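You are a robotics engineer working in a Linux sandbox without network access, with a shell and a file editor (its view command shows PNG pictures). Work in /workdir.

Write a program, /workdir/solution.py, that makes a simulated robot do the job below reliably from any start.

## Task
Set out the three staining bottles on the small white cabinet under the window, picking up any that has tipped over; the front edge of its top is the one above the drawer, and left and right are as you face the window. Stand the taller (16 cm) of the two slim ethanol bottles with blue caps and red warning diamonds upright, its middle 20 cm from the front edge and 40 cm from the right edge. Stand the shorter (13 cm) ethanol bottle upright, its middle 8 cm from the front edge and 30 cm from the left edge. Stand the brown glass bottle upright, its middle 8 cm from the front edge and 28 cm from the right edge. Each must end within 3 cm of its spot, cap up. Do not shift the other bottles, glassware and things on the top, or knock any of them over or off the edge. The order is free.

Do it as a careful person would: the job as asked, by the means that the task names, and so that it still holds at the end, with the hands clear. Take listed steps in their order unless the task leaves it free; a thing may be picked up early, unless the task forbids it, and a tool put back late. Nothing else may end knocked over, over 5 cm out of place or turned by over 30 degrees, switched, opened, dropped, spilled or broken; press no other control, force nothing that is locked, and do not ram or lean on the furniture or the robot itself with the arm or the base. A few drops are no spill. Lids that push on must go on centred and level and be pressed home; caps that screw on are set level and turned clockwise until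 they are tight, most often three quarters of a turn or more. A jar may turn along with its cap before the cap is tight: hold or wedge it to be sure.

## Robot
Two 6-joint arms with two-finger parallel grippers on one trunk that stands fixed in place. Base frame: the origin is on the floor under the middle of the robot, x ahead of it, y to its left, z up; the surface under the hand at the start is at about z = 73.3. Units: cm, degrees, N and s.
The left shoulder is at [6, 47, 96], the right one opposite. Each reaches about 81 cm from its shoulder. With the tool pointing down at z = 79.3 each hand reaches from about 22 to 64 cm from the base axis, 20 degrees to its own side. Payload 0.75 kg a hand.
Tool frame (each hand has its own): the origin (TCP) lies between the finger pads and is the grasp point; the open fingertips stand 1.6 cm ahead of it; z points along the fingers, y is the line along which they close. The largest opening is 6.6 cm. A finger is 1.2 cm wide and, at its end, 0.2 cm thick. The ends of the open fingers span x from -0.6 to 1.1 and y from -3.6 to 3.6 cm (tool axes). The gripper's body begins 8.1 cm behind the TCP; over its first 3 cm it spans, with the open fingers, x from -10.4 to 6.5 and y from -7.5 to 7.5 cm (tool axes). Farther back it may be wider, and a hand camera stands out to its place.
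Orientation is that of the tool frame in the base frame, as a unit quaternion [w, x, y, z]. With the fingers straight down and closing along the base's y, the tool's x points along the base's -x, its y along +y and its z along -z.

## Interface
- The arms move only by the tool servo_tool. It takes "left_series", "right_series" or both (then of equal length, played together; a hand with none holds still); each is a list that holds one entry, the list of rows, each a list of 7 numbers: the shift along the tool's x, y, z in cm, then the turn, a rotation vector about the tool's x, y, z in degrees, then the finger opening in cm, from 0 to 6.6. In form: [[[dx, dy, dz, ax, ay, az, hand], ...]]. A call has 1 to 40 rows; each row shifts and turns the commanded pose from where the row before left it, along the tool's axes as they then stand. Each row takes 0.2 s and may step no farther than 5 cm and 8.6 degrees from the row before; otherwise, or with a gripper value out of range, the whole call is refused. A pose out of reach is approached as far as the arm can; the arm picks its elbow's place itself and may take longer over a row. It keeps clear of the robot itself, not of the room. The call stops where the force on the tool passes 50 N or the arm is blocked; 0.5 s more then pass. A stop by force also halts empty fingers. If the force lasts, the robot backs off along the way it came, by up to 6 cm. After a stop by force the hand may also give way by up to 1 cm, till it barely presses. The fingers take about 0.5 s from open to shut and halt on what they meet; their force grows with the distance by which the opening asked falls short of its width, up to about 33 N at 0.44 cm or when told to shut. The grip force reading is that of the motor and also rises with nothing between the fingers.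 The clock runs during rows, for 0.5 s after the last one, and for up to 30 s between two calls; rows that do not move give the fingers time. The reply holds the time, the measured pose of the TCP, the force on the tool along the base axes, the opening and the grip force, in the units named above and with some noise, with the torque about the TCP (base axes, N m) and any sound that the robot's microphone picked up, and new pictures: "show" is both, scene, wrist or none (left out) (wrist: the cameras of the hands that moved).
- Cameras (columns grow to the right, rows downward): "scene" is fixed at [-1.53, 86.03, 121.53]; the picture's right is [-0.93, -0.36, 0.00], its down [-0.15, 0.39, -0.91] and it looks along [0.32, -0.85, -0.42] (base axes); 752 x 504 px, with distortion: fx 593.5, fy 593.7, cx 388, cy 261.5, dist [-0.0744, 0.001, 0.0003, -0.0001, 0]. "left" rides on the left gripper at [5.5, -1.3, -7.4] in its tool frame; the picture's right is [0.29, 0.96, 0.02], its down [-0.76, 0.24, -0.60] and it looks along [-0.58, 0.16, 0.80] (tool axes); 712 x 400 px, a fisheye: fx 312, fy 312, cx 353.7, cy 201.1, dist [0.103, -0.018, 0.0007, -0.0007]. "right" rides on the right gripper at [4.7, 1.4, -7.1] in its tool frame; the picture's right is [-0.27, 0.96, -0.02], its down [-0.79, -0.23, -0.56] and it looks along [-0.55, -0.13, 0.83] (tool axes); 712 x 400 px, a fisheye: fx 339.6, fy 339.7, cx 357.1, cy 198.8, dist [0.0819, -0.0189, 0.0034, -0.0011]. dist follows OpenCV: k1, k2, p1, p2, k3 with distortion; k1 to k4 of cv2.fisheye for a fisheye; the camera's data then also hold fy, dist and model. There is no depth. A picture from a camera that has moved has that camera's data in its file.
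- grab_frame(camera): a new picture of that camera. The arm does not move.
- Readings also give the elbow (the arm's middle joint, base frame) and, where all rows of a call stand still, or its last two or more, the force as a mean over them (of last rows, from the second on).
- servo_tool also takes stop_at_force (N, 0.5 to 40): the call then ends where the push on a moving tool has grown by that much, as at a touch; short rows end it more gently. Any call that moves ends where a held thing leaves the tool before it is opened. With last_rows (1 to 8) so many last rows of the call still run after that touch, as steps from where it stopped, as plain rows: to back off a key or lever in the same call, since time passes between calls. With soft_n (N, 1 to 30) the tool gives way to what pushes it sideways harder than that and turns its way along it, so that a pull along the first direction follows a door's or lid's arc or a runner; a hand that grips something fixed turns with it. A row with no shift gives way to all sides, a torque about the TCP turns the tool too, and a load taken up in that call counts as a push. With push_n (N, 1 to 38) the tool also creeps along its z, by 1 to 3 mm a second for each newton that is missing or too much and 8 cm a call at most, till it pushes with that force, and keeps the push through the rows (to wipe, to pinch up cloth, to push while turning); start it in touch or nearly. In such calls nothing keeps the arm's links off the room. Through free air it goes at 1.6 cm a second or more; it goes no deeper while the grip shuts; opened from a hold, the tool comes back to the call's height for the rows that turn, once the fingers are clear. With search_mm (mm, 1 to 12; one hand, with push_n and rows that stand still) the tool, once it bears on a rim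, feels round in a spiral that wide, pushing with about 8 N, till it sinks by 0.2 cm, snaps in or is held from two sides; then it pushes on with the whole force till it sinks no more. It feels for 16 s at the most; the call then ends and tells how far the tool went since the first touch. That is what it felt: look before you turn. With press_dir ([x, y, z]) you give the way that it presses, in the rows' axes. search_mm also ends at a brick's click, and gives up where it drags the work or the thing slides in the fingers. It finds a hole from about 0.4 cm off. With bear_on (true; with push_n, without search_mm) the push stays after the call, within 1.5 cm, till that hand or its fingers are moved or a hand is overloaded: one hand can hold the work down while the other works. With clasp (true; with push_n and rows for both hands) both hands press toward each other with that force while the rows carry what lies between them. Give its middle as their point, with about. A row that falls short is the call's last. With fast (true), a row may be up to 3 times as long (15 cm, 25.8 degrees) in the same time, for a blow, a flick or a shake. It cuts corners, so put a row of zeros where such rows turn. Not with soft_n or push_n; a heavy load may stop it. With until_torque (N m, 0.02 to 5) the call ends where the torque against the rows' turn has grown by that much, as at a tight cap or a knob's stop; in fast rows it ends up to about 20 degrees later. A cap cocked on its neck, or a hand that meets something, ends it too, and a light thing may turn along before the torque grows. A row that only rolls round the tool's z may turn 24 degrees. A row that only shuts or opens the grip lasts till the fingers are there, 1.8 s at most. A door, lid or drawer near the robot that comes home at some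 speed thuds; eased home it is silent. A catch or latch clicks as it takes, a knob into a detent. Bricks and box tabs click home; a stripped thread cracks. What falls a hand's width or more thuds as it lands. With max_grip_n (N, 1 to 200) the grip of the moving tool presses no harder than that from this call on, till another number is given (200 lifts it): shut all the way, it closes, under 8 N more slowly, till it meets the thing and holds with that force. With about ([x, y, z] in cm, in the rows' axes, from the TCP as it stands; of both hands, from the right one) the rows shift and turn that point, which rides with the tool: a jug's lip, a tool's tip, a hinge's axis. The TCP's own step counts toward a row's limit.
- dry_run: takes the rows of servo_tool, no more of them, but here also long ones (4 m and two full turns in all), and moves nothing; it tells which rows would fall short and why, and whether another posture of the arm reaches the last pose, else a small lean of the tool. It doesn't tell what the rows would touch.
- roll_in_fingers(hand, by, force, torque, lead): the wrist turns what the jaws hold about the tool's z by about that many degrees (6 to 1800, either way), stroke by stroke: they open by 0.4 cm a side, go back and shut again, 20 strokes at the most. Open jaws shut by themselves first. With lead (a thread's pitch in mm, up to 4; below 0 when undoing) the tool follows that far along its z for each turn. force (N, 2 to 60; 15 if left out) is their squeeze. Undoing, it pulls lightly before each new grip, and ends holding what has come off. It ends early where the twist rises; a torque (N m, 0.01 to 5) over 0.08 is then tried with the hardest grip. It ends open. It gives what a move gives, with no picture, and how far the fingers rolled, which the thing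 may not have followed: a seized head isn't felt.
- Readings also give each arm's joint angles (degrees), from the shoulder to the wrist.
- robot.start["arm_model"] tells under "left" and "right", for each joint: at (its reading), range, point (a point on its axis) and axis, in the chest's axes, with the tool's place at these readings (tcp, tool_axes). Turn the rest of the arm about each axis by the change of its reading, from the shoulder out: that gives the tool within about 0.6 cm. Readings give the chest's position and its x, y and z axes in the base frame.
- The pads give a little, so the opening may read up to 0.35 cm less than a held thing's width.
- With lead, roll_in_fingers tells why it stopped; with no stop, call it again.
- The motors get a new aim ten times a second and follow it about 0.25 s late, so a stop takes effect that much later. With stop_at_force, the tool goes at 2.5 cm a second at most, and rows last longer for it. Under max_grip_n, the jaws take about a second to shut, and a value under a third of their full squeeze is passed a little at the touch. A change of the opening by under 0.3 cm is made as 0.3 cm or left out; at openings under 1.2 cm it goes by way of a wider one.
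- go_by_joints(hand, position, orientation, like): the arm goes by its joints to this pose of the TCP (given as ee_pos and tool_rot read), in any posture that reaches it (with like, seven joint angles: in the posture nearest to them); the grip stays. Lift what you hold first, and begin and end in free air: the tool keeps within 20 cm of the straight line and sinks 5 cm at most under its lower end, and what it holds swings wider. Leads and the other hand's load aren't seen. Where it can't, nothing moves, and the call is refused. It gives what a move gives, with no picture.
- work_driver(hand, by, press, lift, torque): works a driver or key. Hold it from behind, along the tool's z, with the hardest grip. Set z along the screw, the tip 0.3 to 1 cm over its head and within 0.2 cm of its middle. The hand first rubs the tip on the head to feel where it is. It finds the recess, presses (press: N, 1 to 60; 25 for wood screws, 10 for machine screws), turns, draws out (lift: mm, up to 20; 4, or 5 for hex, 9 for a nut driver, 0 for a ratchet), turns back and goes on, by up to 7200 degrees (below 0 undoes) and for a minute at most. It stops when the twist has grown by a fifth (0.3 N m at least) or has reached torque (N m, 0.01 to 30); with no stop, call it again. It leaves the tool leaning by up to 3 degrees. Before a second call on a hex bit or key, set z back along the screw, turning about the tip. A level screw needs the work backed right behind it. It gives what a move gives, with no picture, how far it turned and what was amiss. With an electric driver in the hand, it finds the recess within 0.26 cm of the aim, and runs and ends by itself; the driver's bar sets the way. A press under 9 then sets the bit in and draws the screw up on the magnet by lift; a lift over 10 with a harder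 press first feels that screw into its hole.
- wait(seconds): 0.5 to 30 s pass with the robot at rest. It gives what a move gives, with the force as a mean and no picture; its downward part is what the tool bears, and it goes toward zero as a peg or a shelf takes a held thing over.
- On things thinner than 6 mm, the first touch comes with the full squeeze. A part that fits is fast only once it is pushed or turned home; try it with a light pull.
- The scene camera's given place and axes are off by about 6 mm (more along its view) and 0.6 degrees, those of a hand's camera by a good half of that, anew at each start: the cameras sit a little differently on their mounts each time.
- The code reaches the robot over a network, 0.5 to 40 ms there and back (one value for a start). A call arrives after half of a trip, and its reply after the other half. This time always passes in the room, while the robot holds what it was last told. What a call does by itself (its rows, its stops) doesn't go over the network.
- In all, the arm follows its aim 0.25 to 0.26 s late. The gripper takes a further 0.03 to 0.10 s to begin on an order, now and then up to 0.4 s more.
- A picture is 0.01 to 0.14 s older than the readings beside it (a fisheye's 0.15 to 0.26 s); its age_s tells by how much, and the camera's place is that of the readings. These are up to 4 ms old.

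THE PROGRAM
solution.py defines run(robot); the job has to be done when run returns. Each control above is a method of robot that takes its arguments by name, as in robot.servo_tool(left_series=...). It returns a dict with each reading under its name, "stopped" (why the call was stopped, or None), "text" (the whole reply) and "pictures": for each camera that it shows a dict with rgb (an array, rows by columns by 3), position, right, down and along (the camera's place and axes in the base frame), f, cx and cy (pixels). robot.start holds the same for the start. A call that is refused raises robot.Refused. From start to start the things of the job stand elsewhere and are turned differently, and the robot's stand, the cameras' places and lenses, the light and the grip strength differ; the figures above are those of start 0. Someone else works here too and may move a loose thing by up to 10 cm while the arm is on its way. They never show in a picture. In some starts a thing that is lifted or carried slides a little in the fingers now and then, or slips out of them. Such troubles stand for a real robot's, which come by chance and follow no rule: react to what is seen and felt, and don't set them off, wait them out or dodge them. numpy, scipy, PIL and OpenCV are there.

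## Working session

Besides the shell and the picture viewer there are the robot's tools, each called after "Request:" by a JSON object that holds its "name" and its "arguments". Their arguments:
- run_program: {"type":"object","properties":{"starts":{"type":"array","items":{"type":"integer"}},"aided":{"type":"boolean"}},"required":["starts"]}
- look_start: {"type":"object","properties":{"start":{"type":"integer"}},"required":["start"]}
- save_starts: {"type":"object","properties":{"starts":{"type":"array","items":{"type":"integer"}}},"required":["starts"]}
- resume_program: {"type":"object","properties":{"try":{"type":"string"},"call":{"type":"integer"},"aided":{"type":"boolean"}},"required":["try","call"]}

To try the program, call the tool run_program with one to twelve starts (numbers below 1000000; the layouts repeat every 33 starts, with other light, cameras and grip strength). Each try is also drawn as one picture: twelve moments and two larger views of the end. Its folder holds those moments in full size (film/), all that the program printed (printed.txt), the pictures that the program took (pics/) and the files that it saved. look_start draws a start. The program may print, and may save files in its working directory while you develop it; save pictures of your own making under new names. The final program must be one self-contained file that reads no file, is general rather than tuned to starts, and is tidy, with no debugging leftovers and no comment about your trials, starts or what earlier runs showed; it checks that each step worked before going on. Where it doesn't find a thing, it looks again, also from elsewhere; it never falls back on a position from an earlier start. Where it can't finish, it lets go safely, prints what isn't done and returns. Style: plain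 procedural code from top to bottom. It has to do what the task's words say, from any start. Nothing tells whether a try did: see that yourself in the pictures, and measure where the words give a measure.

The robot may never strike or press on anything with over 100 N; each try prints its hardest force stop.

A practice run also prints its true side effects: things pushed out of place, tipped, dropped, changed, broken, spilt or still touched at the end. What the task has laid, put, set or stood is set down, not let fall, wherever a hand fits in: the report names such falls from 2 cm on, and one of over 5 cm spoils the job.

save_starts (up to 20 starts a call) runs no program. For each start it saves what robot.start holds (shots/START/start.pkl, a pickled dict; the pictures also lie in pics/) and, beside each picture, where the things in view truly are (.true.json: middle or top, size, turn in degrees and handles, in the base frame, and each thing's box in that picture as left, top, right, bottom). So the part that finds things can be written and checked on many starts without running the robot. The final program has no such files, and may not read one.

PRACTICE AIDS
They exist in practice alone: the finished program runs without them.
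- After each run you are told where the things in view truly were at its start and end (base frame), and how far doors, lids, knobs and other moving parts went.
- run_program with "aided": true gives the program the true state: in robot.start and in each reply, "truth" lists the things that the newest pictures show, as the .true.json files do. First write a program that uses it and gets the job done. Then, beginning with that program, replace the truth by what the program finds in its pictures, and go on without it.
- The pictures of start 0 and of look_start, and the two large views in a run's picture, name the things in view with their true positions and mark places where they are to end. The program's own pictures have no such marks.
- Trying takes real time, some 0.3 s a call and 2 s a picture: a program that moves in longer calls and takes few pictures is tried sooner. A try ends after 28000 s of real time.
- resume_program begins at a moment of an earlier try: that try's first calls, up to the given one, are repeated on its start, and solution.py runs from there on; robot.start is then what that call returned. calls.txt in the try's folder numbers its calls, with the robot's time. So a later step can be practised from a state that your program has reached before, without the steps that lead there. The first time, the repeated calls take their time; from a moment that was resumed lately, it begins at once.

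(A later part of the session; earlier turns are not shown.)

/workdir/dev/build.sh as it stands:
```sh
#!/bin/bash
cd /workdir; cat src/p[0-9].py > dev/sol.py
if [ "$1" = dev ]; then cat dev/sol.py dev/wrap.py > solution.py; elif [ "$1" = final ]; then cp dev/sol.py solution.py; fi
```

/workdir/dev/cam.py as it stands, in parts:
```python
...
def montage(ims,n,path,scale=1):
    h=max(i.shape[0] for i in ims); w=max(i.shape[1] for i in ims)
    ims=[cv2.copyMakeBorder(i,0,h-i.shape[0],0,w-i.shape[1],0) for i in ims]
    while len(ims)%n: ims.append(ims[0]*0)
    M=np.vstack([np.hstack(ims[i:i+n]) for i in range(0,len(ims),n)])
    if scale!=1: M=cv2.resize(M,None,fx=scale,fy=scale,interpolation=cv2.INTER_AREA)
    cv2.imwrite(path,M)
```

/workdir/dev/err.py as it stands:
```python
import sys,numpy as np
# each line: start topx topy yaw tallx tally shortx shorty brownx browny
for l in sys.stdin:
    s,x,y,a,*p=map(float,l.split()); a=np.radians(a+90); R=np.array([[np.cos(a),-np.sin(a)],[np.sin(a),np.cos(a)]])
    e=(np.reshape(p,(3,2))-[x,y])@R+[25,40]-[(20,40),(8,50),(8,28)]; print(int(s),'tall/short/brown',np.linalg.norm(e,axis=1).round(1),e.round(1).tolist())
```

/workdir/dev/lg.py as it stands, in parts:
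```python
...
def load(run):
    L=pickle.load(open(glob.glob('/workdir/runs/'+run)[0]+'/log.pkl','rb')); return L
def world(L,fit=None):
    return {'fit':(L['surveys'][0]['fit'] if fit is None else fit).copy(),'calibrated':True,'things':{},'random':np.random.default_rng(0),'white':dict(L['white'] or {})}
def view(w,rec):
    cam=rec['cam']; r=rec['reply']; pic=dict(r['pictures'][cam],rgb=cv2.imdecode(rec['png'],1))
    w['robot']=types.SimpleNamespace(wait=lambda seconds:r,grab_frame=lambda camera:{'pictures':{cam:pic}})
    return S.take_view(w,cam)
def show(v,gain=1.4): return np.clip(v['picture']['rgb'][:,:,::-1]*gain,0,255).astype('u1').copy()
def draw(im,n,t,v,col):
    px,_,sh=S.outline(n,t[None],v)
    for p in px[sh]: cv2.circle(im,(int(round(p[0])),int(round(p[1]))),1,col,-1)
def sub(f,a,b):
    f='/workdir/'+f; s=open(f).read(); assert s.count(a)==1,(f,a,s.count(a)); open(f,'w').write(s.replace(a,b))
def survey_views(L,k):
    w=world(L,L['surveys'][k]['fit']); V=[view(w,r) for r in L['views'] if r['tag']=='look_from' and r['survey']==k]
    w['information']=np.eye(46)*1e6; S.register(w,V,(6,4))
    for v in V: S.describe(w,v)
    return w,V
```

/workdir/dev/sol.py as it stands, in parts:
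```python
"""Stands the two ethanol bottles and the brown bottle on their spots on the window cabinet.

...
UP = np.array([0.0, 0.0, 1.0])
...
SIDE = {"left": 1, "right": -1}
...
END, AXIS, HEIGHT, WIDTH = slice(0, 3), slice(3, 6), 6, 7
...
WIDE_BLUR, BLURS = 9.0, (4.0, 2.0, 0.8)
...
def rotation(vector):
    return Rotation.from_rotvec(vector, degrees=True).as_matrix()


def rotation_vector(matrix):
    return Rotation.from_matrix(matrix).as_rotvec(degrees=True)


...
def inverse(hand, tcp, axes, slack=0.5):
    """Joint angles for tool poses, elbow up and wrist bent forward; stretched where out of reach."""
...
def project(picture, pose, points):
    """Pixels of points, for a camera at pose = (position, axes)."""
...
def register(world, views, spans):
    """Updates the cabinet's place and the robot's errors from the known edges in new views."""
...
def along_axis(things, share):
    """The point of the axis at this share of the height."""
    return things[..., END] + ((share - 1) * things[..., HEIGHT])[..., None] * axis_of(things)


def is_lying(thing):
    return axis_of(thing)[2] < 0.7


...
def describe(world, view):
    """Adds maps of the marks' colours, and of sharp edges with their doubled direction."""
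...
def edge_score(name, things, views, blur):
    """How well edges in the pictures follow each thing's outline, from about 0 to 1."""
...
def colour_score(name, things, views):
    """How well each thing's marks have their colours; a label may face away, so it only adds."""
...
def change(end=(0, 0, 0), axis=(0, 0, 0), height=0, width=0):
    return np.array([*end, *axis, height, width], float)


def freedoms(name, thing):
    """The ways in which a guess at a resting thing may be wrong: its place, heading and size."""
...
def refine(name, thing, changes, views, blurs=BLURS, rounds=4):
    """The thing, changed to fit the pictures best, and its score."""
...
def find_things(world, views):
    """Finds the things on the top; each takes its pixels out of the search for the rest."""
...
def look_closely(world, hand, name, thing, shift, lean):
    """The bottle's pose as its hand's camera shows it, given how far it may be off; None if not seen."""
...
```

```bash
cd /workdir; dev/build.sh final; grep -v "settle\|set_down\|withdraw\|opening\|  brown bottle uv\|  short ethanol bottle uv\|things_stayed" runs/029_start328/trace.txt | grep -v "move_bottle/take_hold" | cut -c1-190 | sed 's/ethanol bottle//'
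```

```text
   2.1  l z 105.59 err [ 0.16 -0.04 -0.41] lead [ 0.  -0.6  0.   0.3  0.8  0.4] w 6.61 
  30.8 SURVEY top [58.58  6.46 73.53 -0.26] missing set()
  30.8     tall  uv [20.36 14.76] foot 2.2 [ 0.99 -0.16  0.   15.97  4.41]
  30.8 plan tall  right spot cost 3.1 clear 1.1 pitch 96 held 10.3 off 1.0
  30.8 plan tall  left spot cost 9.9 clear -10.0 pitch 87 held 9.3 off 0.0
  30.8 plan brown bottle right spot cost 0.5 clear 4.3 pitch 77 held 13.3 off 0.0
  65.4 CLOSE take_hold brown bottle ('end', [-0.21, 0.15, -0.12], 'axis', [1.3, -0.8, -0.0])
  68.8 CLOSE take_hold brown bottle ('end', [-0.04, -0.03, -0.04], 'axis', [0.6, -0.6, -0.0])
  72.2 CLOSE take_hold brown bottle ('end', [-0.02, 0.0, 0.01], 'axis', [0.7, -0.1, -0.0])
  75.6 CLOSE take_hold brown bottle ('end', [-0.08, -0.03, 0.02], 'axis', [0.3, 0.1, -0.0])
  79.0 CLOSE take_hold brown bottle ('end', [-0.07, 0.0, -0.07], 'axis', [2.4, -0.0, -0.1])
  84.0 -> take_hold [-0.35  0.08 -0.14]
  86.1 move_bottle/carry r z 14.85 err [-0.21  0.03 -0.32] lead [ 0.1 -3.1  0.2 -0.2 -0.1 -0.3] w 3.02 
  87.6 move_bottle/carry r z 15.02 err [-0.05 -0.08 -0.14] lead [ 0.2 -2.7  0.3 -0.6  0.7  0.2] w 3.02 
  90.2 move_bottle/carry r z 15.02 err [-0.2  -0.3  -0.18] lead [ 0.1 -2.3 -0.  -0.5  0.4  0.1] w 3.02 
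  91.9 move_bottle/carry r z 15.22 err [ 0.03 -0.26 -0.03] lead [ 0.3 -2.1  0.1 -0.2  0.5  0.4] w 3.02 
  91.9 -> carry True
  92.9 CLOSE straighten brown bottle ('end', [-0.01, 0.02, -0.16], 'axis', [2.7, 0.0, -0.1])
  95.5 move_bottle/straighten r z 15.50 err [ 0.04 -0.17  0.09] lead [ 0.3  0.5 -0.6 -0.7  0.5  0.8] w 3.02 
 141.7 SURVEY top [58.58  6.46 73.53 -0.26] missing set()
 141.7     tall  uv [20.33 14.75] foot 2.2 [ 0.99 -0.16  0.   16.    4.4 ]
 141.7 plan tall  right spot cost 8.5 clear -10.0 pitch 96 held 11.1 off 1.1
 141.7 plan tall  left spot cost 14.4 clear -10.0 pitch 51 held 11.0 off 0.7
 141.7 plan short  left spot cost 0.1 clear 3.7 pitch 44 held 6.0 off 0.0
 173.3 CLOSE take_hold short  ('end', [-0.2, -0.07, 0.17], 'axis', [-0.0, 0.2, -0.0])
 176.7 CLOSE take_hold short  ('end', [-0.07, -0.04, 0.01], 'axis', [0.2, 0.1, -0.0])
 180.1 CLOSE take_hold short  ('end', [0.02, 0.02, 0.0], 'axis', [0.0, 0.1, -0.0])
 183.5 CLOSE take_hold short  ('end', [0.02, 0.07, -0.04], 'axis', [0.1, 0.4, -0.0])
 186.8 CLOSE take_hold short  ('end', [-0.03, -0.02, -0.06], 'axis', [-0.0, 0.1, -0.0])
 193.6 -> take_hold [-0.2  -0.11  0.06]
 195.4 move_bottle/carry l z 7.74 err [-0.25 -0.02 -0.4 ] lead [-0.1 -1.6  0.5  0.5  0.3  0.1] w 4.23 
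 198.5 move_bottle/carry l z 8.21 err [ 0.01 -0.13  0.14] lead [-0.1  0.7 -0.2  0.1  0.2 -0.4] w 4.06 
 199.6 move_bottle/carry l z 8.05 err [-0.03 -0.06 -0.01] lead [-0.2  0.6 -0.2  0.2  0.1 -0. ] w 4.06 
 201.1 move_bottle/carry l z 8.00 err [-0.04 -0.03 -0.04] lead [-0.1  0.6 -0.5  0.2 -0.2  0.2] w 4.06 
 201.1 -> carry True
 202.2 CLOSE straighten short  ('end', [0.49, 0.37, 0.39], 'axis', [0.8, 0.8, -0.0])
 204.1 move_bottle/straighten l z 8.00 err [0.32 0.04 0.36] lead [-0.5  0.8 -0.1  0.2 -0.1 -0.8] w 4.06 
 247.2 SURVEY top [58.58  6.46 73.53 -0.26] missing set()
 247.2     tall  uv [20.35 14.77] foot 2.2 [ 0.99 -0.16  0.   15.97  4.4 ]
 247.2 plan tall  right spot cost 9.2 clear -10.0 pitch 94 held 9.8 off 0.4
 247.2 plan tall  left spot cost 14.4 clear -10.0 pitch 50 held 9.4 off 0.1
 247.2 plan tall  right nearer cost 3.1 clear 1.8 pitch 99 held 9.1 off 20.4
 276.0 CLOSE take_hold tall  none
 276.0 -> take_hold None
 312.2 SURVEY top [58.58  6.46 73.53 -0.26] missing set()
 312.2     tall  uv [26.53 15.66] foot 2.2 [ 1.    0.01  0.   16.03  4.38]
 312.2 plan tall  right spot cost 12.0 clear -10.0 pitch 87 held 8.9 off 1.1
 312.2 plan tall  left spot cost 14.8 clear -10.0 pitch 51 held 9.4 off 0.1
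 312.2 plan tall  right nearer cost 15.4 clear -10.0 pitch 83 held 9.2 off 5.5
 312.2 plan tall  left nearer cost 16.1 clear -10.0 pitch 53 held 8.9 off 5.0
 312.2 plan tall  right open space cost 1.7 clear 2.6 pitch 15 held 3.6 off 3.3
 341.2 CLOSE take_hold tall  ('end', [-0.05, -0.02, 0.03], 'axis', [-0.0, -0.2, -0.7])
 344.5 CLOSE take_hold tall  ('end', [-0.01, -0.03, -0.11], 'axis', [-0.0, -0.2, -0.7])
 347.9 CLOSE take_hold tall  ('end', [-0.03, -0.07, -0.16], 'axis', [-0.0, -0.3, -0.8])
 351.2 CLOSE take_hold tall  ('end', [-0.02, -0.05, -0.16], 'axis', [-0.0, -0.1, -0.7])
 354.6 CLOSE take_hold tall  ('end', [0.02, -0.09, -0.15], 'axis', [0.0, -0.4, -0.4])
 361.5 -> take_hold [-0.06  0.01  0.12]
 363.4 move_bottle/carry r z 4.52 err [0.05 0.36 0.17] lead [ 0.1 -2.2  0.2 -0.4 -0.1 -0.1] w 4.03 
 366.0 move_bottle/carry r z 4.35 err [-0.17  0.16  0.04] lead [ 0.1 -1.9  0.1 -0.4  0.   0.2] w 4.03 
 367.3 move_bottle/carry r z 4.15 err [ 0.02 -0.03 -0.12] lead [ 0.3 -2.2  0.6 -0.7 -0.4  0.7] w 4.03 
 370.6 move_bottle/carry r z 4.38 err [-0.17  0.08  0.16] lead [-0.2 -0.2 -0.6 -0.2 -0.1 -0.2] w 4.03 
 370.6 -> carry True
 418.9 SURVEY top [58.58  6.46 73.53 -0.26] missing set()
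 418.9     tall  uv [22.85 21.47] foot 2.2 [ 0.63  0.8   0.   15.96  4.36]
 418.9 plan tall  right spot cost 10.3 clear -10.0 pitch 84 held 11.0 off 0.0
 418.9 plan tall  left spot cost 10.9 clear -10.0 pitch 68 held 11.0 off 0.1
 418.9 plan tall  right nearer cost 3.2 clear 1.7 pitch 103 held 9.8 off 18.4
 455.1 CLOSE take_hold tall  ('end', [-0.27, -0.19, 0.28], 'axis', [-0.0, 0.0, 0.0])
 458.6 CLOSE take_hold tall  ('end', [-0.11, -0.08, 0.1], 'axis', [0.0, -0.0, 0.0])
 461.8 CLOSE take_hold tall  ('end', [-0.05, -0.03, -0.01], 'axis', [0.0, -0.0, 0.0])
 465.2 CLOSE take_hold tall  ('end', [-0.08, -0.06, -0.03], 'axis', [-0.0, 0.0, 0.8])
 468.6 CLOSE take_hold tall  ('end', [0.02, -0.0, -0.03], 'axis', [0.1, -0.1, 0.1])
 475.3 -> take_hold [-0.35 -0.24  0.14]
 477.8 move_bottle/carry r z 4.86 err [0.38 0.1  0.51] lead [-0.1 -2.5  0.7 -0.3 -0.3  0.3] w 4.09 
 485.4 move_bottle/carry r z 10.60 err [0.05 0.08 0.09] lead [-0.2  0.4 -0.1  0.4  0.1 -0.7] w 4.09 
 488.9 move_bottle/carry r z 12.05 err [0.2  0.11 0.04] lead [-0.3  0.2  0.9  0.1  0.2 -0.8] w 4.09 
 491.5 move_bottle/carry r z 11.72 err [ 0.    0.26 -0.02] lead [-0.1  0.3 -0.1 -0.   0.3 -0.2] w 4.09 
 491.5 -> carry True
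 492.5 CLOSE straighten tall  ('end', [0.1, 0.28, 0.09], 'axis', [-1.2, -2.1, -0.1])
 495.0 move_bottle/straighten r z 11.43 err [ 0.07  0.22 -0.25] lead [-0.4 -2.5  1.1 -0.5 -0.3 -0.4] w 4.09 
 544.6 SURVEY top [58.58  6.46 73.53 -0.26] missing set()
 544.6     tall  uv [20.85 22.04] foot 0.1 [ 0.    0.    1.   16.07  4.33]
 544.6 plan tall  right spot cost 0.9 clear 2.7 pitch 59 held 9.3 off 0.0
 576.0 CLOSE take_hold tall  ('end', [-0.12, -0.25, -0.06], 'axis', [0.3, 0.1, -0.0])
 579.4 CLOSE take_hold tall  ('end', [-0.0, -0.05, -0.02], 'axis', [0.2, 0.0, -0.0])
 582.9 CLOSE take_hold tall  ('end', [0.01, -0.02, -0.01], 'axis', [0.3, -0.1, -0.0])
 586.3 CLOSE take_hold tall  ('end', [0.04, -0.01, -0.07], 'axis', [0.1, 0.3, -0.0])
 589.8 CLOSE take_hold tall  ('end', [0.01, 0.02, -0.32], 'axis', [0.2, -0.1, -0.0])
 596.8 -> take_hold [-0.14 -0.23 -0.34]
 600.1 move_bottle/carry r z 10.85 err [-0.11  0.2  -0.21] lead [-0.1 -2.3  0.6 -0.2  0.1 -0.1] w 4.14 
 602.2 move_bottle/carry r z 11.08 err [ 0.17  0.22 -0.04] lead [ 0.1 -0.1  0.4  0.4 -0.5 -0.2] w 4.14 
 604.1 move_bottle/carry r z 11.01 err [-0.12  0.16 -0.23] lead [ 0.   0.1 -0.2 -0.1  0.1  0.1] w 4.14 
 606.8 move_bottle/carry r z 11.17 err [-0.15  0.31 -0.17] lead [-0.1 -0.1  0.5  1.1 -0.5 -1.1] w 4.14 
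 606.8 -> carry True
 607.9 CLOSE straighten tall  ('end', [0.61, 0.54, -0.15], 'axis', [2.6, -0.6, -0.1])
 610.8 move_bottle/straighten r z 11.52 err [-0.05  0.19  0.05] lead [-0.3 -2.8  0.9  0.8 -0.4 -1. ] w 4.14 
 657.0 SURVEY top [58.58  6.46 73.53 -0.26] missing set()
 657.0     tall  uv [20.48 40.53] foot 0.0 [ 0.    0.    1.   16.06  4.34]
```

```bash
cd /workdir/dev; export OMP_NUM_THREADS=1; cat > t_replay.py <<'E'
from lg import *
import json
L=load('029_start328'); D='../runs/028_start328/pics/'
w=world(L,L['surveys'][-1]['fit'])
mount={}
for rec in L['views']:
    if rec['cam']!='scene' and rec['cam'] not in mount: mount[rec['cam']]=view(w,rec)['mount']
base={c:[r for r in L['views'] if r['cam']==c and r['tag']=='look_from'][-1] for c in ('left','right','scene')}
def rec_of(n):
    cam=n.split('_')[1]; j=json.load(open(D+n+'.json')); r=dict(base['scene']['reply'])
    pic=dict(base[cam]['reply']['pictures'][cam]); pic.update(j); r['pictures']={cam:pic}
    if cam!='scene':
        ax=S.rotation(S.rotation_vector(np.array([j[k] for k in ('right','down','along')]).T))
        tool=ax@mount[cam][1].T; tcp=np.array(j['position'])-tool@mount[cam][0]
        q=S.inverse(cam,tcp,tool,slack=0); m=-S.SIDE[cam]
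        r[cam+'_joint angles']=np.insert(q*[m,1,1,m,1,m],2,0)
    return {'cam':cam,'reply':r,'png':cv2.imencode('.png',cv2.imread(D+n+'.png')[:,:,::-1])[1]}
def surv(lo,hi):
    names=sorted(f[:-4] for f in os.listdir(D) if f.endswith('png') and lo<=int(f[:3])<=hi)
    V=[view(w,rec_of(n)) for n in names]
    w['information']=np.eye(46)*1e6; S.register(w,V,(10,6,4))
    for v in V: S.describe(w,v)
    S.find_things(w,V); return V
if __name__=='__main__':
    ims=[]; out=[]
    for lo,hi,c in ((395,419,'428_right'),(433,457,'465_right'),(507,530,'538_right'),(543,566,'574_right')):
        surv(lo,hi); t=w['things'][S.TALL]; print(c,t,len(w['things']))
        v=dict(view(w,rec_of(c)),detail=3); r=S.look_closely(w,'right',S.TALL,t,.45,(1.5,2.))
        print('  ->',None if r is None else r-t); im=show(v,1.2); draw(im,S.TALL,t,v,(0,0,255))
        if r is not None: draw(im,S.TALL,r,v,(0,255,0))
        ims.append(im); out.append((c,t))
    pickle.dump(out,open('/tmp/replay.pkl','wb'))
    montage(ims,2,'../view/a.jpg',1)
E
python t_replay.py
```

```text
428_right [63.3  -6.72 75.69  0.88  0.55  0.   15.82  4.34] 10
  -> [-0.33 -0.13  0.27 -0.03  0.04  0.    0.    0.  ]
465_right [63.3  -6.74 75.66  0.89  0.54  0.   15.59  4.29] 10
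  -> None
538_right [63.3  -6.76 75.67  0.89  0.54  0.   15.75  4.33] 10
  -> None
574_right [63.25 -6.7  75.72  0.84  0.6   0.   16.08  4.43] 10
  -> [-0.18  0.    0.08 -0.06  0.08 -0.02  0.    0.  ]
```

View /workdir/view/a.jpg

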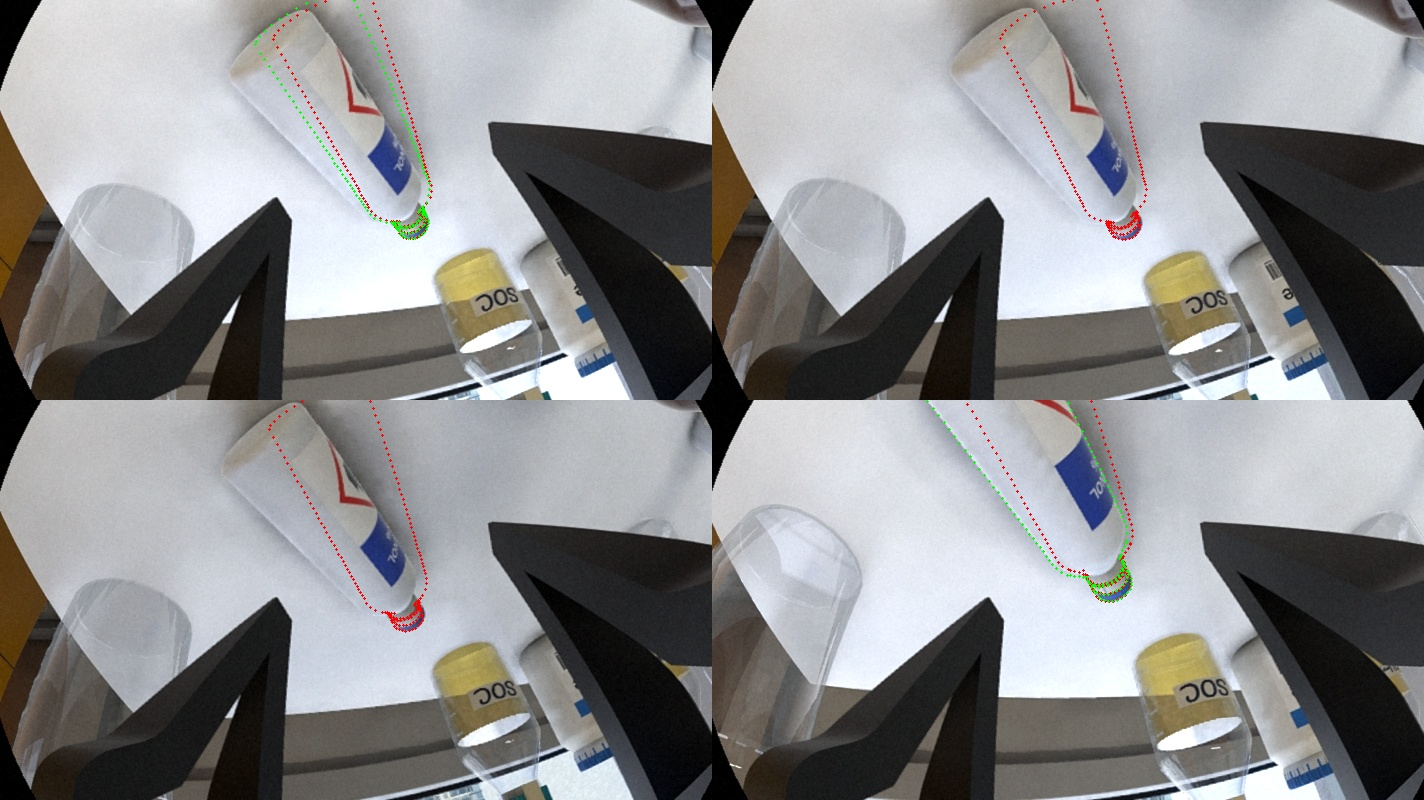

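```bash
cd /workdir/dev; export OMP_NUM_THREADS=1; cat > t_replay2.py <<'E'
from t_replay import *
V=surv(433,457); t=w['things'][S.TALL]; print(t, np.degrees(np.arctan2(t[4],t[3])))
hs=np.arange(24,52,1.5); T=np.array([np.r_[t[:3],np.cos(h),np.sin(h),0,16,4.4] for h in np.radians(hs)])
print(hs)
for b in S.BLURS: print(b,S.edge_score(S.TALL,T,V,b))
print('col',S.colour_score(S.TALL,T,V))
for k in (3,6,9,11,13,15):
    r,s=S.refine(S.TALL,T[k],S.freedoms(S.TALL,T[k]),V); print(hs[k],'->',np.degrees(np.arctan2(r[4],r[3])).round(1),r,round(s,3))
    r,s=S.refine(S.TALL,T[k],.3*S.freedoms(S.TALL,T[k]),V,blurs=S.BLURS[1:]); print('   fine ->',np.degrees(np.arctan2(r[4],r[3])).round(1),r,round(s,3))
v=dict(view(w,rec_of('465_right')),detail=3)
for lean in (2,5,8):
    r=S.look_closely(w,'right',S.TALL,t,(.45,.45+.1*lean,.45),(1.5,lean)); print(lean, None if r is None else (r,np.degrees(np.arctan2(r[4],r[3]))))
ims=[]
for v in V:
    im=show(v,1.1); px=S.project(v['picture'],v['pose'],S.along_axis(t,.5)).astype(int)
    if 0<px[0]<712 and 0<px[1]<400:
        draw(im,S.TALL,t,v,(0,0,255)); im=cv2.copyMakeBorder(im,100,100,100,100,0); ims.append(cv2.resize(im[px[1]:px[1]+200,px[0]:px[0]+200],None,fx=2,fy=2))
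montage(ims,4,'../view/a.jpg',.9)
E
python t_replay2.py
```

```text
[63.27 -6.71 75.65  0.86  0.57  0.   15.47  4.26] 33.74646230454724
[24.  25.5 27.  28.5 30.  31.5 33.  34.5 36.  37.5 39.  40.5 42.  43.5 45.  46.5 48.  49.5 51. ]
4.0 [0.32 0.33 0.35 0.37 0.39 0.4  0.41 0.42 0.41 0.41 0.4  0.39 0.37 0.34 0.31 0.28 0.26 0.24 0.22]
2.0 [0.24 0.26 0.27 0.29 0.3  0.3  0.3  0.3  0.3  0.29 0.3  0.31 0.29 0.25 0.22 0.2  0.18 0.17 0.16]
0.8 [0.16 0.18 0.19 0.21 0.22 0.22 0.22 0.22 0.22 0.22 0.22 0.26 0.24 0.2  0.17 0.15 0.14 0.13 0.12]
col [0.37 0.38 0.38 0.37 0.38 0.37 0.37 0.37 0.36 0.36 0.37 0.38 0.38 0.38 0.38 0.38 0.38 0.38 0.38]
28.5 -> 30.7 [63.38 -6.77 75.61  0.86  0.51  0.   15.55  4.29] 0.594
   fine -> 29.4 [63.31 -6.83 75.66  0.87  0.49  0.   16.02  4.41] 0.602
33.0 -> 30.9 [63.38 -6.77 75.6   0.86  0.51  0.   15.56  4.29] 0.594
   fine -> 33.3 [63.27 -6.74 75.65  0.84  0.55  0.   16.    4.4 ] 0.592
37.5 -> 33.3 [63.33 -6.73 75.59  0.84  0.55  0.   15.57  4.28] 0.591
   fine -> 41.1 [63.25 -6.66 75.65  0.75  0.66  0.   15.97  4.39] 0.646
40.5 -> 33.6 [63.31 -6.74 75.59  0.84  0.56  0.   15.55  4.28] 0.591
   fine -> 41.3 [63.24 -6.64 75.65  0.75  0.66  0.   15.98  4.39] 0.647
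43.5 -> 34.7 [63.3  -6.73 75.64  0.83  0.58  0.   15.95  4.39] 0.588
   fine -> 41.5 [63.22 -6.62 75.65  0.75  0.66  0.   15.98  4.4 ] 0.647
46.5 -> 41.3 [63.22 -6.64 75.64  0.75  0.66  0.   16.02  4.39] 0.647
   fine -> 41.7 [63.2  -6.61 75.66  0.75  0.67  0.   15.99  4.4 ] 0.646
2 (array([62.64, -7.02, 76.26,  0.79,  0.68,  0.04, 15.47,  4.26]), np.float64(41.0659553410034))
5 (array([62.63, -7.  , 76.18,  0.78,  0.69, -0.02, 15.47,  4.26]), np.float64(41.18946036640656))
8 (array([62.62, -7.01, 76.17,  0.79,  0.69, -0.02, 15.47,  4.26]), np.float64(41.09689706893357))
```

View /workdir/view/a.jpg

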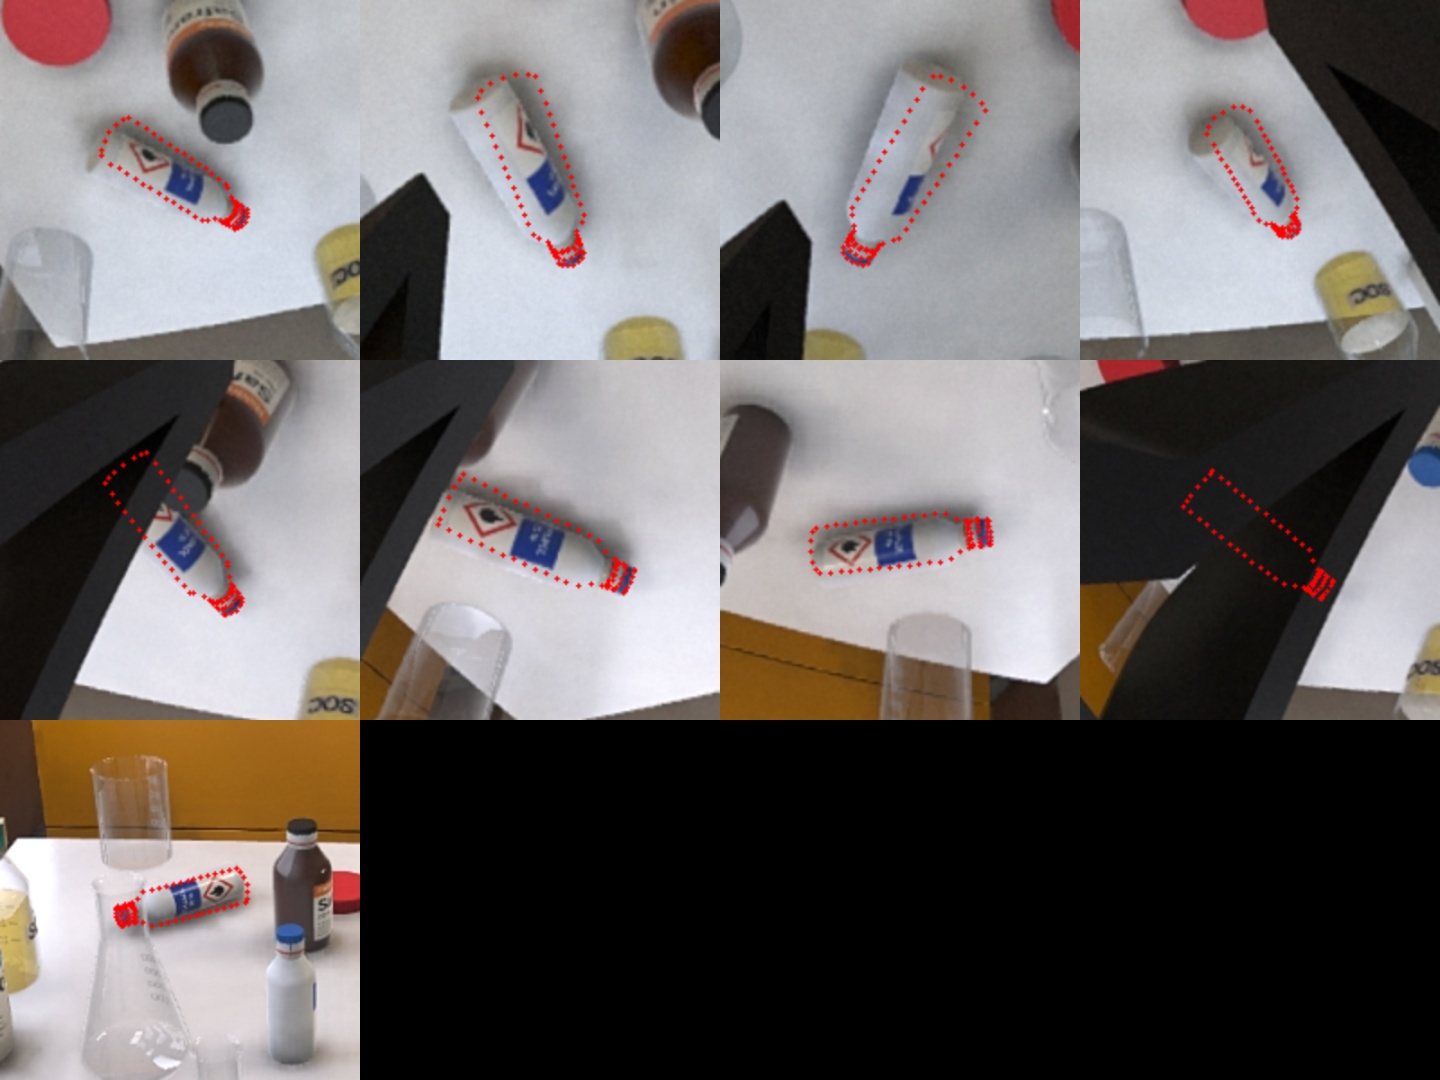

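```bash
cd /workdir/dev; export OMP_NUM_THREADS=1; F=$(cd ..; grep -l "^def guesses" src/p*.py); python - <<E
from lg import sub
sub('$F','''def guesses(world, name, views):''','''def refine_bottle(name, thing, views):
    """A bottle's best fit; a lying one is tried at more headings, as label and shadow mimic its sides."""
    fits = [refine(name, thing, freedoms(name, thing), views)]
    thing = fits[0][0]
    if is_lying(thing):
        for swing in np.radians([-13, -9, -5, 5, 9, 13]):
            swung = thing + change(axis=swing * np.cross(UP, thing[AXIS]))
            fits.append(refine(name, swung, 0.4 * freedoms(name, swung), views, BLURS[1:], rounds=3))
    return max(fits, key=lambda fit: fit[1])[0]


def guesses(world, name, views):''')
sub('$F','''                thing = refine(name, thing, freedoms(name, thing), views)[0]
''','''                thing = refine_bottle(name, thing, views)
''')
E
./build.sh; cat > t_replay3.py <<'E'
from t_replay import *
for lo,hi in ((395,419),(433,457),(470,494),(507,530),(543,566)):
    t0=time.time(); surv(lo,hi); t=w['things'][S.TALL]; print(t,np.degrees(np.arctan2(t[4],t[3])).round(1),'%.0fs'%(time.time()-t0),flush=True)
E
cat > t_head.py <<'E'
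from lg import *
hd=lambda t:np.degrees(np.arctan2(t[4],t[3]))
n=0;D=[]
for r in sorted(glob.glob('../runs/0[12]*/log.pkl'))[::-1]:
    run=r.split('/')[2]
    if run<'013': continue
    try: L=load(run)
    except Exception: continue
    for k,s in enumerate(L['surveys']):
        for name in S.SPOTS:
            t=s['things'].get(name)
            if t is None or not S.is_lying(t): continue
            w,V=survey_views(L,k); t0=time.time(); u=S.refine_bottle(name,t,V); d=(hd(u)-hd(t)+180)%360-180; D.append(d)
            if abs(d)>1.5: print(run,k,name,'%.1f'%d,u-t,flush=True)
print(len(D),np.percentile(np.abs(D),[50,90,100]),'%.1fs'%(time.time()-t0))
E
(timeout 560 python t_head.py > /tmp/head.txt 2>&1 &) ; python t_replay3.py; sleep 300; cat /tmp/head.txt
```

```text
[63.21 -6.62 75.71  0.8   0.71  0.   15.96  4.38] 41.4 19s
[63.21 -6.66 75.71  0.79  0.69  0.   15.92  4.38] 41.3 19s
[63.23 -6.64 75.66  0.79  0.69  0.   15.94  4.38] 41.3 19s
[63.2  -6.63 75.7   0.8   0.71  0.   15.92  4.37] 41.4 21s
[63.21 -6.64 75.69  0.78  0.69  0.   15.95  4.39] 41.3 19s
55 [0.02 0.16 0.6 ] 1.8s
```

```bash
cd /workdir; dev/build.sh final; cp solution.py dev/final_v2.py; python -m py_compile solution.py; awk 'length>110' solution.py | wc -l; grep -c -i "development\|pickle\|truth" solution.py; diff dev/final_v1.py solution.py
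```

```text
0
0
625a626,636
> def refine_bottle(name, thing, views):
>     """A bottle's best fit; a lying one is tried at more headings, as label and shadow mimic its sides."""
>     fits = [refine(name, thing, freedoms(name, thing), views)]
>     thing = fits[0][0]
>     if is_lying(thing):
>         for swing in np.radians([-13, -9, -5, 5, 9, 13]):
>             swung = thing + change(axis=swing * np.cross(UP, thing[AXIS]))
>             fits.append(refine(name, swung, 0.4 * freedoms(name, swung), views, BLURS[1:], rounds=3))
>     return max(fits, key=lambda fit: fit[1])[0]
> 
> 
686c697
<                 thing = refine(name, thing, freedoms(name, thing), views)[0]
---
>                 thing = refine_bottle(name, thing, views)
```

Request:
{"name": "run_program", "arguments": {"starts": [427,396,398,401,402,405]}}

```text
start 427: the program ran to its end; ended at 354 s after 230 calls; force stops 0; side effects: none; picture: runs/030_start427/film.png
truly, at the start (base frame, cm): ethanol bottle middle [53.0, -17.6, 76.1], turned -91.0 degrees; window cabinet top top [57.9, 6.0, 73.8], turned -91.0 degrees; ethanol bottle middle [45.1, 23.8, 80.4], turned -49.0 degrees; reagent bottle middle [60.3, -7.1, 81.0], turned -58.0 degrees; powder jar cap middle [37.2, -17.7, 74.7], turned -91.0 degrees; conical flask middle [55.8, 17.5, 83.0], turned -34.0 degrees; conical flask middle [45.4, 36.2, 81.1], turned -91.0 degrees
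truly, at the end (base frame, cm): ethanol bottle middle [52.8, 5.8, 81.9], turned -70.0 degrees; window cabinet top top [57.9, 6.0, 73.8], turned -91.0 degrees; ethanol bottle middle [41.1, 16.0, 80.4], turned -63.0 degrees; reagent bottle middle [40.9, -5.6, 81.0], turned -77.0 degrees; conical flask middle [45.4, 36.2, 81.1], turned -91.0 degrees; powder jar cap middle [37.2, -17.7, 74.7], turned -91.0 degrees; conical flask middle [55.8, 17.5, 83.0], turned -34.0 degrees
truly, parts that move: window cabinet drawer slides from 0 (shut) to 380 (open) mm: 0 at the start, 0 to 0 on the way, 0 at the end

start 396: the program ran to its end; ended at 362 s after 232 calls; force stops 0; side effects: none; picture: runs/030_start396/film.png
truly, at the start (base frame, cm): ethanol bottle middle [50.3, -17.8, 75.6], turned -84.0 degrees; window cabinet top top [53.0, 6.0, 73.3], turned -84.0 degrees; ethanol bottle middle [37.7, 22.8, 79.9], turned -72.0 degrees; reagent bottle middle [60.2, -10.3, 81.1], turned 64.0 degrees; conical flask middle [50.4, 18.2, 82.5], turned -56.0 degrees; conical flask middle [37.1, 34.5, 80.6], turned -84.0 degrees; powder jar cap middle [36.1, -19.7, 74.2], turned -39.0 degrees; powder jar middle [65.8, 18.3, 81.5], turned -99.0 degrees; media bottle middle [62.9, 37.1, 84.7], turned -64.0 degrees; media bottle middle [69.9, 4.0, 82.3], turned -115.0 degrees; window cabinet drawer middle [43.4, 5.0, 57.6], slid to 0.0 (shut 0.0, open 38.0)
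truly, at the end (base frame, cm): ethanol bottle middle [48.2, 5.3, 81.4], turned -97.0 degrees; window cabinet top top [53.0, 6.0, 73.3], turned -84.0 degrees; ethanol bottle middle [34.8, 14.1, 79.9], turned -85.0 degrees; reagent bottle middle [36.9, -7.6, 81.1], turned 45.0 degrees; conical flask middle [37.1, 34.5, 80.6], turned -84.0 degrees; powder jar cap middle [36.1, -19.7, 74.2], turned -39.0 degrees; conical flask middle [50.4, 18.2, 82.5], turned -56.0 degrees; media bottle middle [62.9, 37.1, 84.7], turned -64.0 degrees
truly, parts that move: window cabinet drawer slides from 0 (shut) to 380 (open) mm: 0 at the start, 0 to 0 on the way, 0 at the end

start 398: the program ran to its end; ended at 476 s after 293 calls; force stops 0; side effects: none; picture: runs/030_start398/film.png
truly, at the start (base frame, cm): ethanol bottle middle [54.1, -17.6, 74.5], turned -89.0 degrees; window cabinet top top [56.2, 7.7, 72.2], turned -84.0 degrees; ethanol bottle middle [41.3, 25.1, 79.2], turned -96.0 degrees; reagent bottle middle [61.6, -4.4, 79.8], turned -170.0 degrees; powder jar cap middle [38.9, -17.1, 73.1], turned -27.0 degrees; conical flask middle [40.3, 36.3, 79.5], turned -84.0 degrees; conical flask middle [55.2, 24.3, 81.4], turned -37.0 degrees; powder jar middle [69.0, 20.1, 80.4], turned -99.0 degrees; media bottle middle [66.1, 38.9, 83.5], turned -64.0 degrees; glass beaker middle [70.1, -21.0, 78.6], turned -84.0 degrees
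truly, at the end (base frame, cm): ethanol bottle middle [50.5, 7.1, 80.8], turned -65.0 degrees; window cabinet top top [56.2, 7.7, 72.2], turned -84.0 degrees; ethanol bottle middle [38.1, 15.8, 79.2], turned -118.0 degrees; reagent bottle middle [40.6, -6.1, 79.8], turned 163.0 degrees; conical flask middle [40.3, 36.3, 79.5], turned -84.0 degrees; powder jar cap middle [38.9, -17.1, 73.1], turned -27.0 degrees; conical flask middle [55.2, 24.3, 81.4], turned -37.0 degrees; media bottle middle [66.1, 38.9, 83.5], turned -64.0 degrees
truly, parts that move: window cabinet drawer slides from 0 (shut) to 380 (open) mm: 0 at the start, 0 to 0 on the way, 0 at the end

start 401: the program ran to its end; ended at 359 s after 232 calls; force stops 0; side effects: none; picture: runs/030_start401/film.png
truly, at the start (base frame, cm): ethanol bottle middle [41.5, -24.1, 83.2], turned -85.0 degrees; window cabinet top top [57.8, -0.2, 73.7], turned -92.0 degrees; ethanol bottle middle [45.5, 18.4, 80.0], turned -11.0 degrees; reagent bottle middle [63.9, -19.3, 81.1], turned -91.0 degrees; powder jar cap middle [38.1, -22.7, 74.6], turned -132.0 degrees; conical flask middle [60.3, 17.1, 82.9], turned -122.0 degrees; conical flask middle [52.4, 31.7, 81.0], turned -33.0 degrees; glass beaker middle [64.3, -31.6, 80.1], turned -62.0 degrees
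truly, at the end (base frame, cm): ethanol bottle middle [52.3, -0.1, 81.4], turned -102.0 degrees; window cabinet top top [57.8, -0.2, 73.7], turned -92.0 degrees; ethanol bottle middle [40.9, 10.1, 80.0], turned -24.0 degrees; reagent bottle middle [40.2, -10.9, 81.1], turned -106.0 degrees; powder jar cap middle [37.9, -22.7, 74.6], turned -132.0 degrees; conical flask middle [52.4, 31.7, 81.0], turned -33.0 degrees; conical flask middle [60.3, 17.1, 82.9], turned -122.0 degrees; glass beaker middle [64.3, -31.6, 80.1], turned -62.0 degrees
truly, parts that move: window cabinet drawer slides from 0 (shut) to 380 (open) mm: 72.1 at the start, 72.1 to 72.1 on the way, 72.1 at the end

start 402: the program ran to its end; ended at 360 s after 230 calls; force stops 0; side effects: none; picture: runs/030_start402/film.png
truly, at the start (base frame, cm): ethanol bottle middle [53.8, -24.4, 76.4], turned -94.0 degrees; window cabinet top top [59.4, -0.2, 74.1], turned -94.0 degrees; ethanol bottle middle [47.7, 17.1, 80.9], turned 129.0 degrees; reagent bottle middle [63.0, -15.2, 82.0], turned 10.0 degrees; powder jar cap middle [37.6, -22.9, 75.0], turned -94.0 degrees; glass beaker middle [70.7, -34.2, 80.5], turned -80.0 degrees; conical flask middle [56.8, 12.1, 83.2], turned -50.0 degrees; conical flask middle [48.3, 30.5, 81.4], turned -94.0 degrees
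truly, at the end (base frame, cm): ethanol bottle middle [54.7, 0.3, 82.5], turned -65.0 degrees; window cabinet top top [59.4, -0.2, 74.1], turned -94.0 degrees; ethanol bottle middle [43.0, 10.2, 80.9], turned 124.0 degrees; reagent bottle middle [42.2, -11.2, 82.0], turned -8.0 degrees; powder jar cap middle [37.6, -22.9, 75.0], turned -94.0 degrees; conical flask middle [48.3, 30.5, 81.4], turned -94.0 degrees; conical flask middle [56.8, 12.1, 83.2], turned -50.0 degrees
truly, parts that move: window cabinet drawer slides from 0 (shut) to 380 (open) mm: 0 at the start, 0 to 0 on the way, 0 at the end

start 405: the program ran to its end; ended at 452 s after 286 calls; force stops 0; side effects: none; picture: runs/030_start405/film.png
truly, at the start (base frame, cm): ethanol bottle middle [46.0, -19.5, 75.6], turned -75.0 degrees; window cabinet top top [53.1, 0.7, 73.4], turned -93.0 degrees; ethanol bottle middle [40.3, 21.4, 79.8], turned -133.0 degrees; reagent bottle middle [58.4, -17.0, 80.7], turned 129.0 degrees; powder jar cap middle [31.7, -23.4, 74.3], turned -119.0 degrees; conical flask middle [41.7, 31.3, 80.6], turned -93.0 degrees; conical flask middle [54.4, 24.0, 82.5], turned -119.0 degrees; glass beaker middle [63.3, -27.1, 79.8], turned -93.0 degrees; powder jar middle [67.7, 10.9, 81.7], turned -108.0 degrees; media bottle middle [68.1, -2.9, 82.4], turned -134.0 degrees; window cabinet drawer middle [43.5, 1.2, 57.7], slid to 0.0 (shut 0.0, open 38.0); media bottle middle [67.7, 29.9, 84.7], turned -73.0 degrees
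truly, at the end (base frame, cm): ethanol bottle middle [47.7, 0.9, 81.3], turned -90.0 degrees; window cabinet top top [53.1, 0.7, 73.4], turned -93.0 degrees; ethanol bottle middle [36.2, 11.7, 79.8], turned -151.0 degrees; reagent bottle middle [35.4, -10.5, 80.7], turned 138.0 degrees; conical flask middle [41.7, 31.3, 80.6], turned -93.0 degrees; powder jar cap middle [31.7, -23.4, 74.3], turned -119.0 degrees; conical flask middle [54.4, 24.0, 82.5], turned -119.0 degrees; glass beaker middle [63.3, -27.1, 79.8], turned -93.0 degrees; media bottle middle [67.7, 29.9, 84.7], turned -73.0 degrees
truly, parts that move: window cabinet drawer slides from 0 (shut) to 380 (open) mm: 0 at the start, 0 to 0 on the way, 0 at the end
```

```bash
cd /workdir; python dev/err.py <<E
427 57.9 6.0 -91 52.8 5.8 41.1 16.0 40.9 -5.6
396 53.0 6.0 -84 48.2 5.3 34.8 14.1 36.9 -7.6
398 56.2 7.7 -84 50.5 7.1 38.1 15.8 40.6 -6.1
401 57.8 -0.2 -92 52.3 -0.1 40.9 10.1 40.2 -10.9
402 59.4 -0.2 -94 54.7 0.3 43.0 10.2 42.2 -11.2
405 53.1 0.7 -93 47.7 0.9 36.2 11.7 35.4 -10.5
E
cat runs/030_*/printed.txt
for r in 030_start398 030_start405; do echo $r; awk '{d=$2-p; if(d>12) printf "\n[%s @%d] ", $1,$2; printf "%s", substr($4,1,1); p=$2} END{print ""}' runs/$r/calls.txt | sed 's/wg/P/g'; done; ls runs/030_start405/pics | grep -v json | tr '\n' ' '
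```

```text
427 tall/short/brown [0.3 0.3 0.2] [[-0.1, -0.3], [0.0, -0.3], [0.2, 0.1]]
396 tall/short/brown [0.2 0.3 0.5] [[0.2, -0.2], [-0.3, -0.0], [-0.4, 0.2]]
398 tall/short/brown [0.7 0.2 0.1] [[-0.7, -0.0], [-0.2, -0.1], [0.0, -0.1]]
401 tall/short/brown [0.5 0.4 0.7] [[-0.5, -0.1], [-0.2, -0.3], [-0.2, 0.7]]
402 tall/short/brown [0.3 0.8 0.6] [[0.3, 0.2], [-0.1, -0.8], [0.6, -0.2]]
405 tall/short/brown [0.4 0.5 0.1] [[-0.4, -0.1], [-0.5, 0.1], [-0.1, -0.1]]
030_start398
ssPsPsPsPsPsPsPsPP
[28 @61] sPPsPsPsPsPsPsssssssPsssssssssssssPsPsPsPsPsPsPsPP
[95 @172] sPPsPsPsPsPsPsssssssssPsssssssssssssPsPsPsPsPsPsPsPP
[164 @285] sPPsPsPsPsPsPssssssssssssssssssPsPsPsPsPsPsPsPP
[227 @387] sPPsPsPsPsPsPsssssssssPsssssssssssPsPsPsPsPsPsPsPP
030_start405
ssPsPsPsPsPsPsPsPP
[28 @56] sPPsPsPsPsPsPssssssssPsssssssssssPsPsPsPsPsPsPsPP
[94 @168] sPPsPsPsPsPsPsssssssssssPsPsPsPsPsPsPsPP
[150 @265] sPPsPsPsPsPsPsssssssPsssssssssssssssPsPsPsPsPsPsPsPP
[219 @370] sPPsPsPsPsPsPsssssssssPssssssssssssPsPsPsPsPsPsPsPP
000_left.png 000_right.png 000_scene.png 005_right.png 008_right.png 012_right.png 015_right.png 019_left.png 023_left.png 026_left.png 030_left.png 032_scene.png 036_scene.png 038_left.png 041_right.png 045_right.png 048_right.png 052_right.png 055_right.png 069_right.png 085_right.png 089_right.png 092_right.png 096_right.png 099_left.png 103_left.png 106_left.png 110_left.png 112_scene.png 116_scene.png 118_left.png 121_right.png 124_right.png 128_right.png 131_right.png 134_right.png 149_right.png 153_right.png 156_right.png 159_right.png 163_left.png 166_left.png 169_left.png 172_left.png 174_scene.png 178_scene.png 180_left.png 183_right.png 186_right.png 189_right.png 192_right.png 196_right.png 206_right.png 224_right.png 227_right.png 230_right.png 234_right.png 237_left.png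 240_left.png 243_left.png 246_left.png 248_scene.png 252_scene.png 254_right.png 257_left.png 260_left.png 263_left.png 266_left.png 269_left.png 281_left.png 296_right.png 299_right.png 302_right.png 306_right.png 309_left.png 312_left.png 315_left.png 318_left.png 320_scene.png 
```

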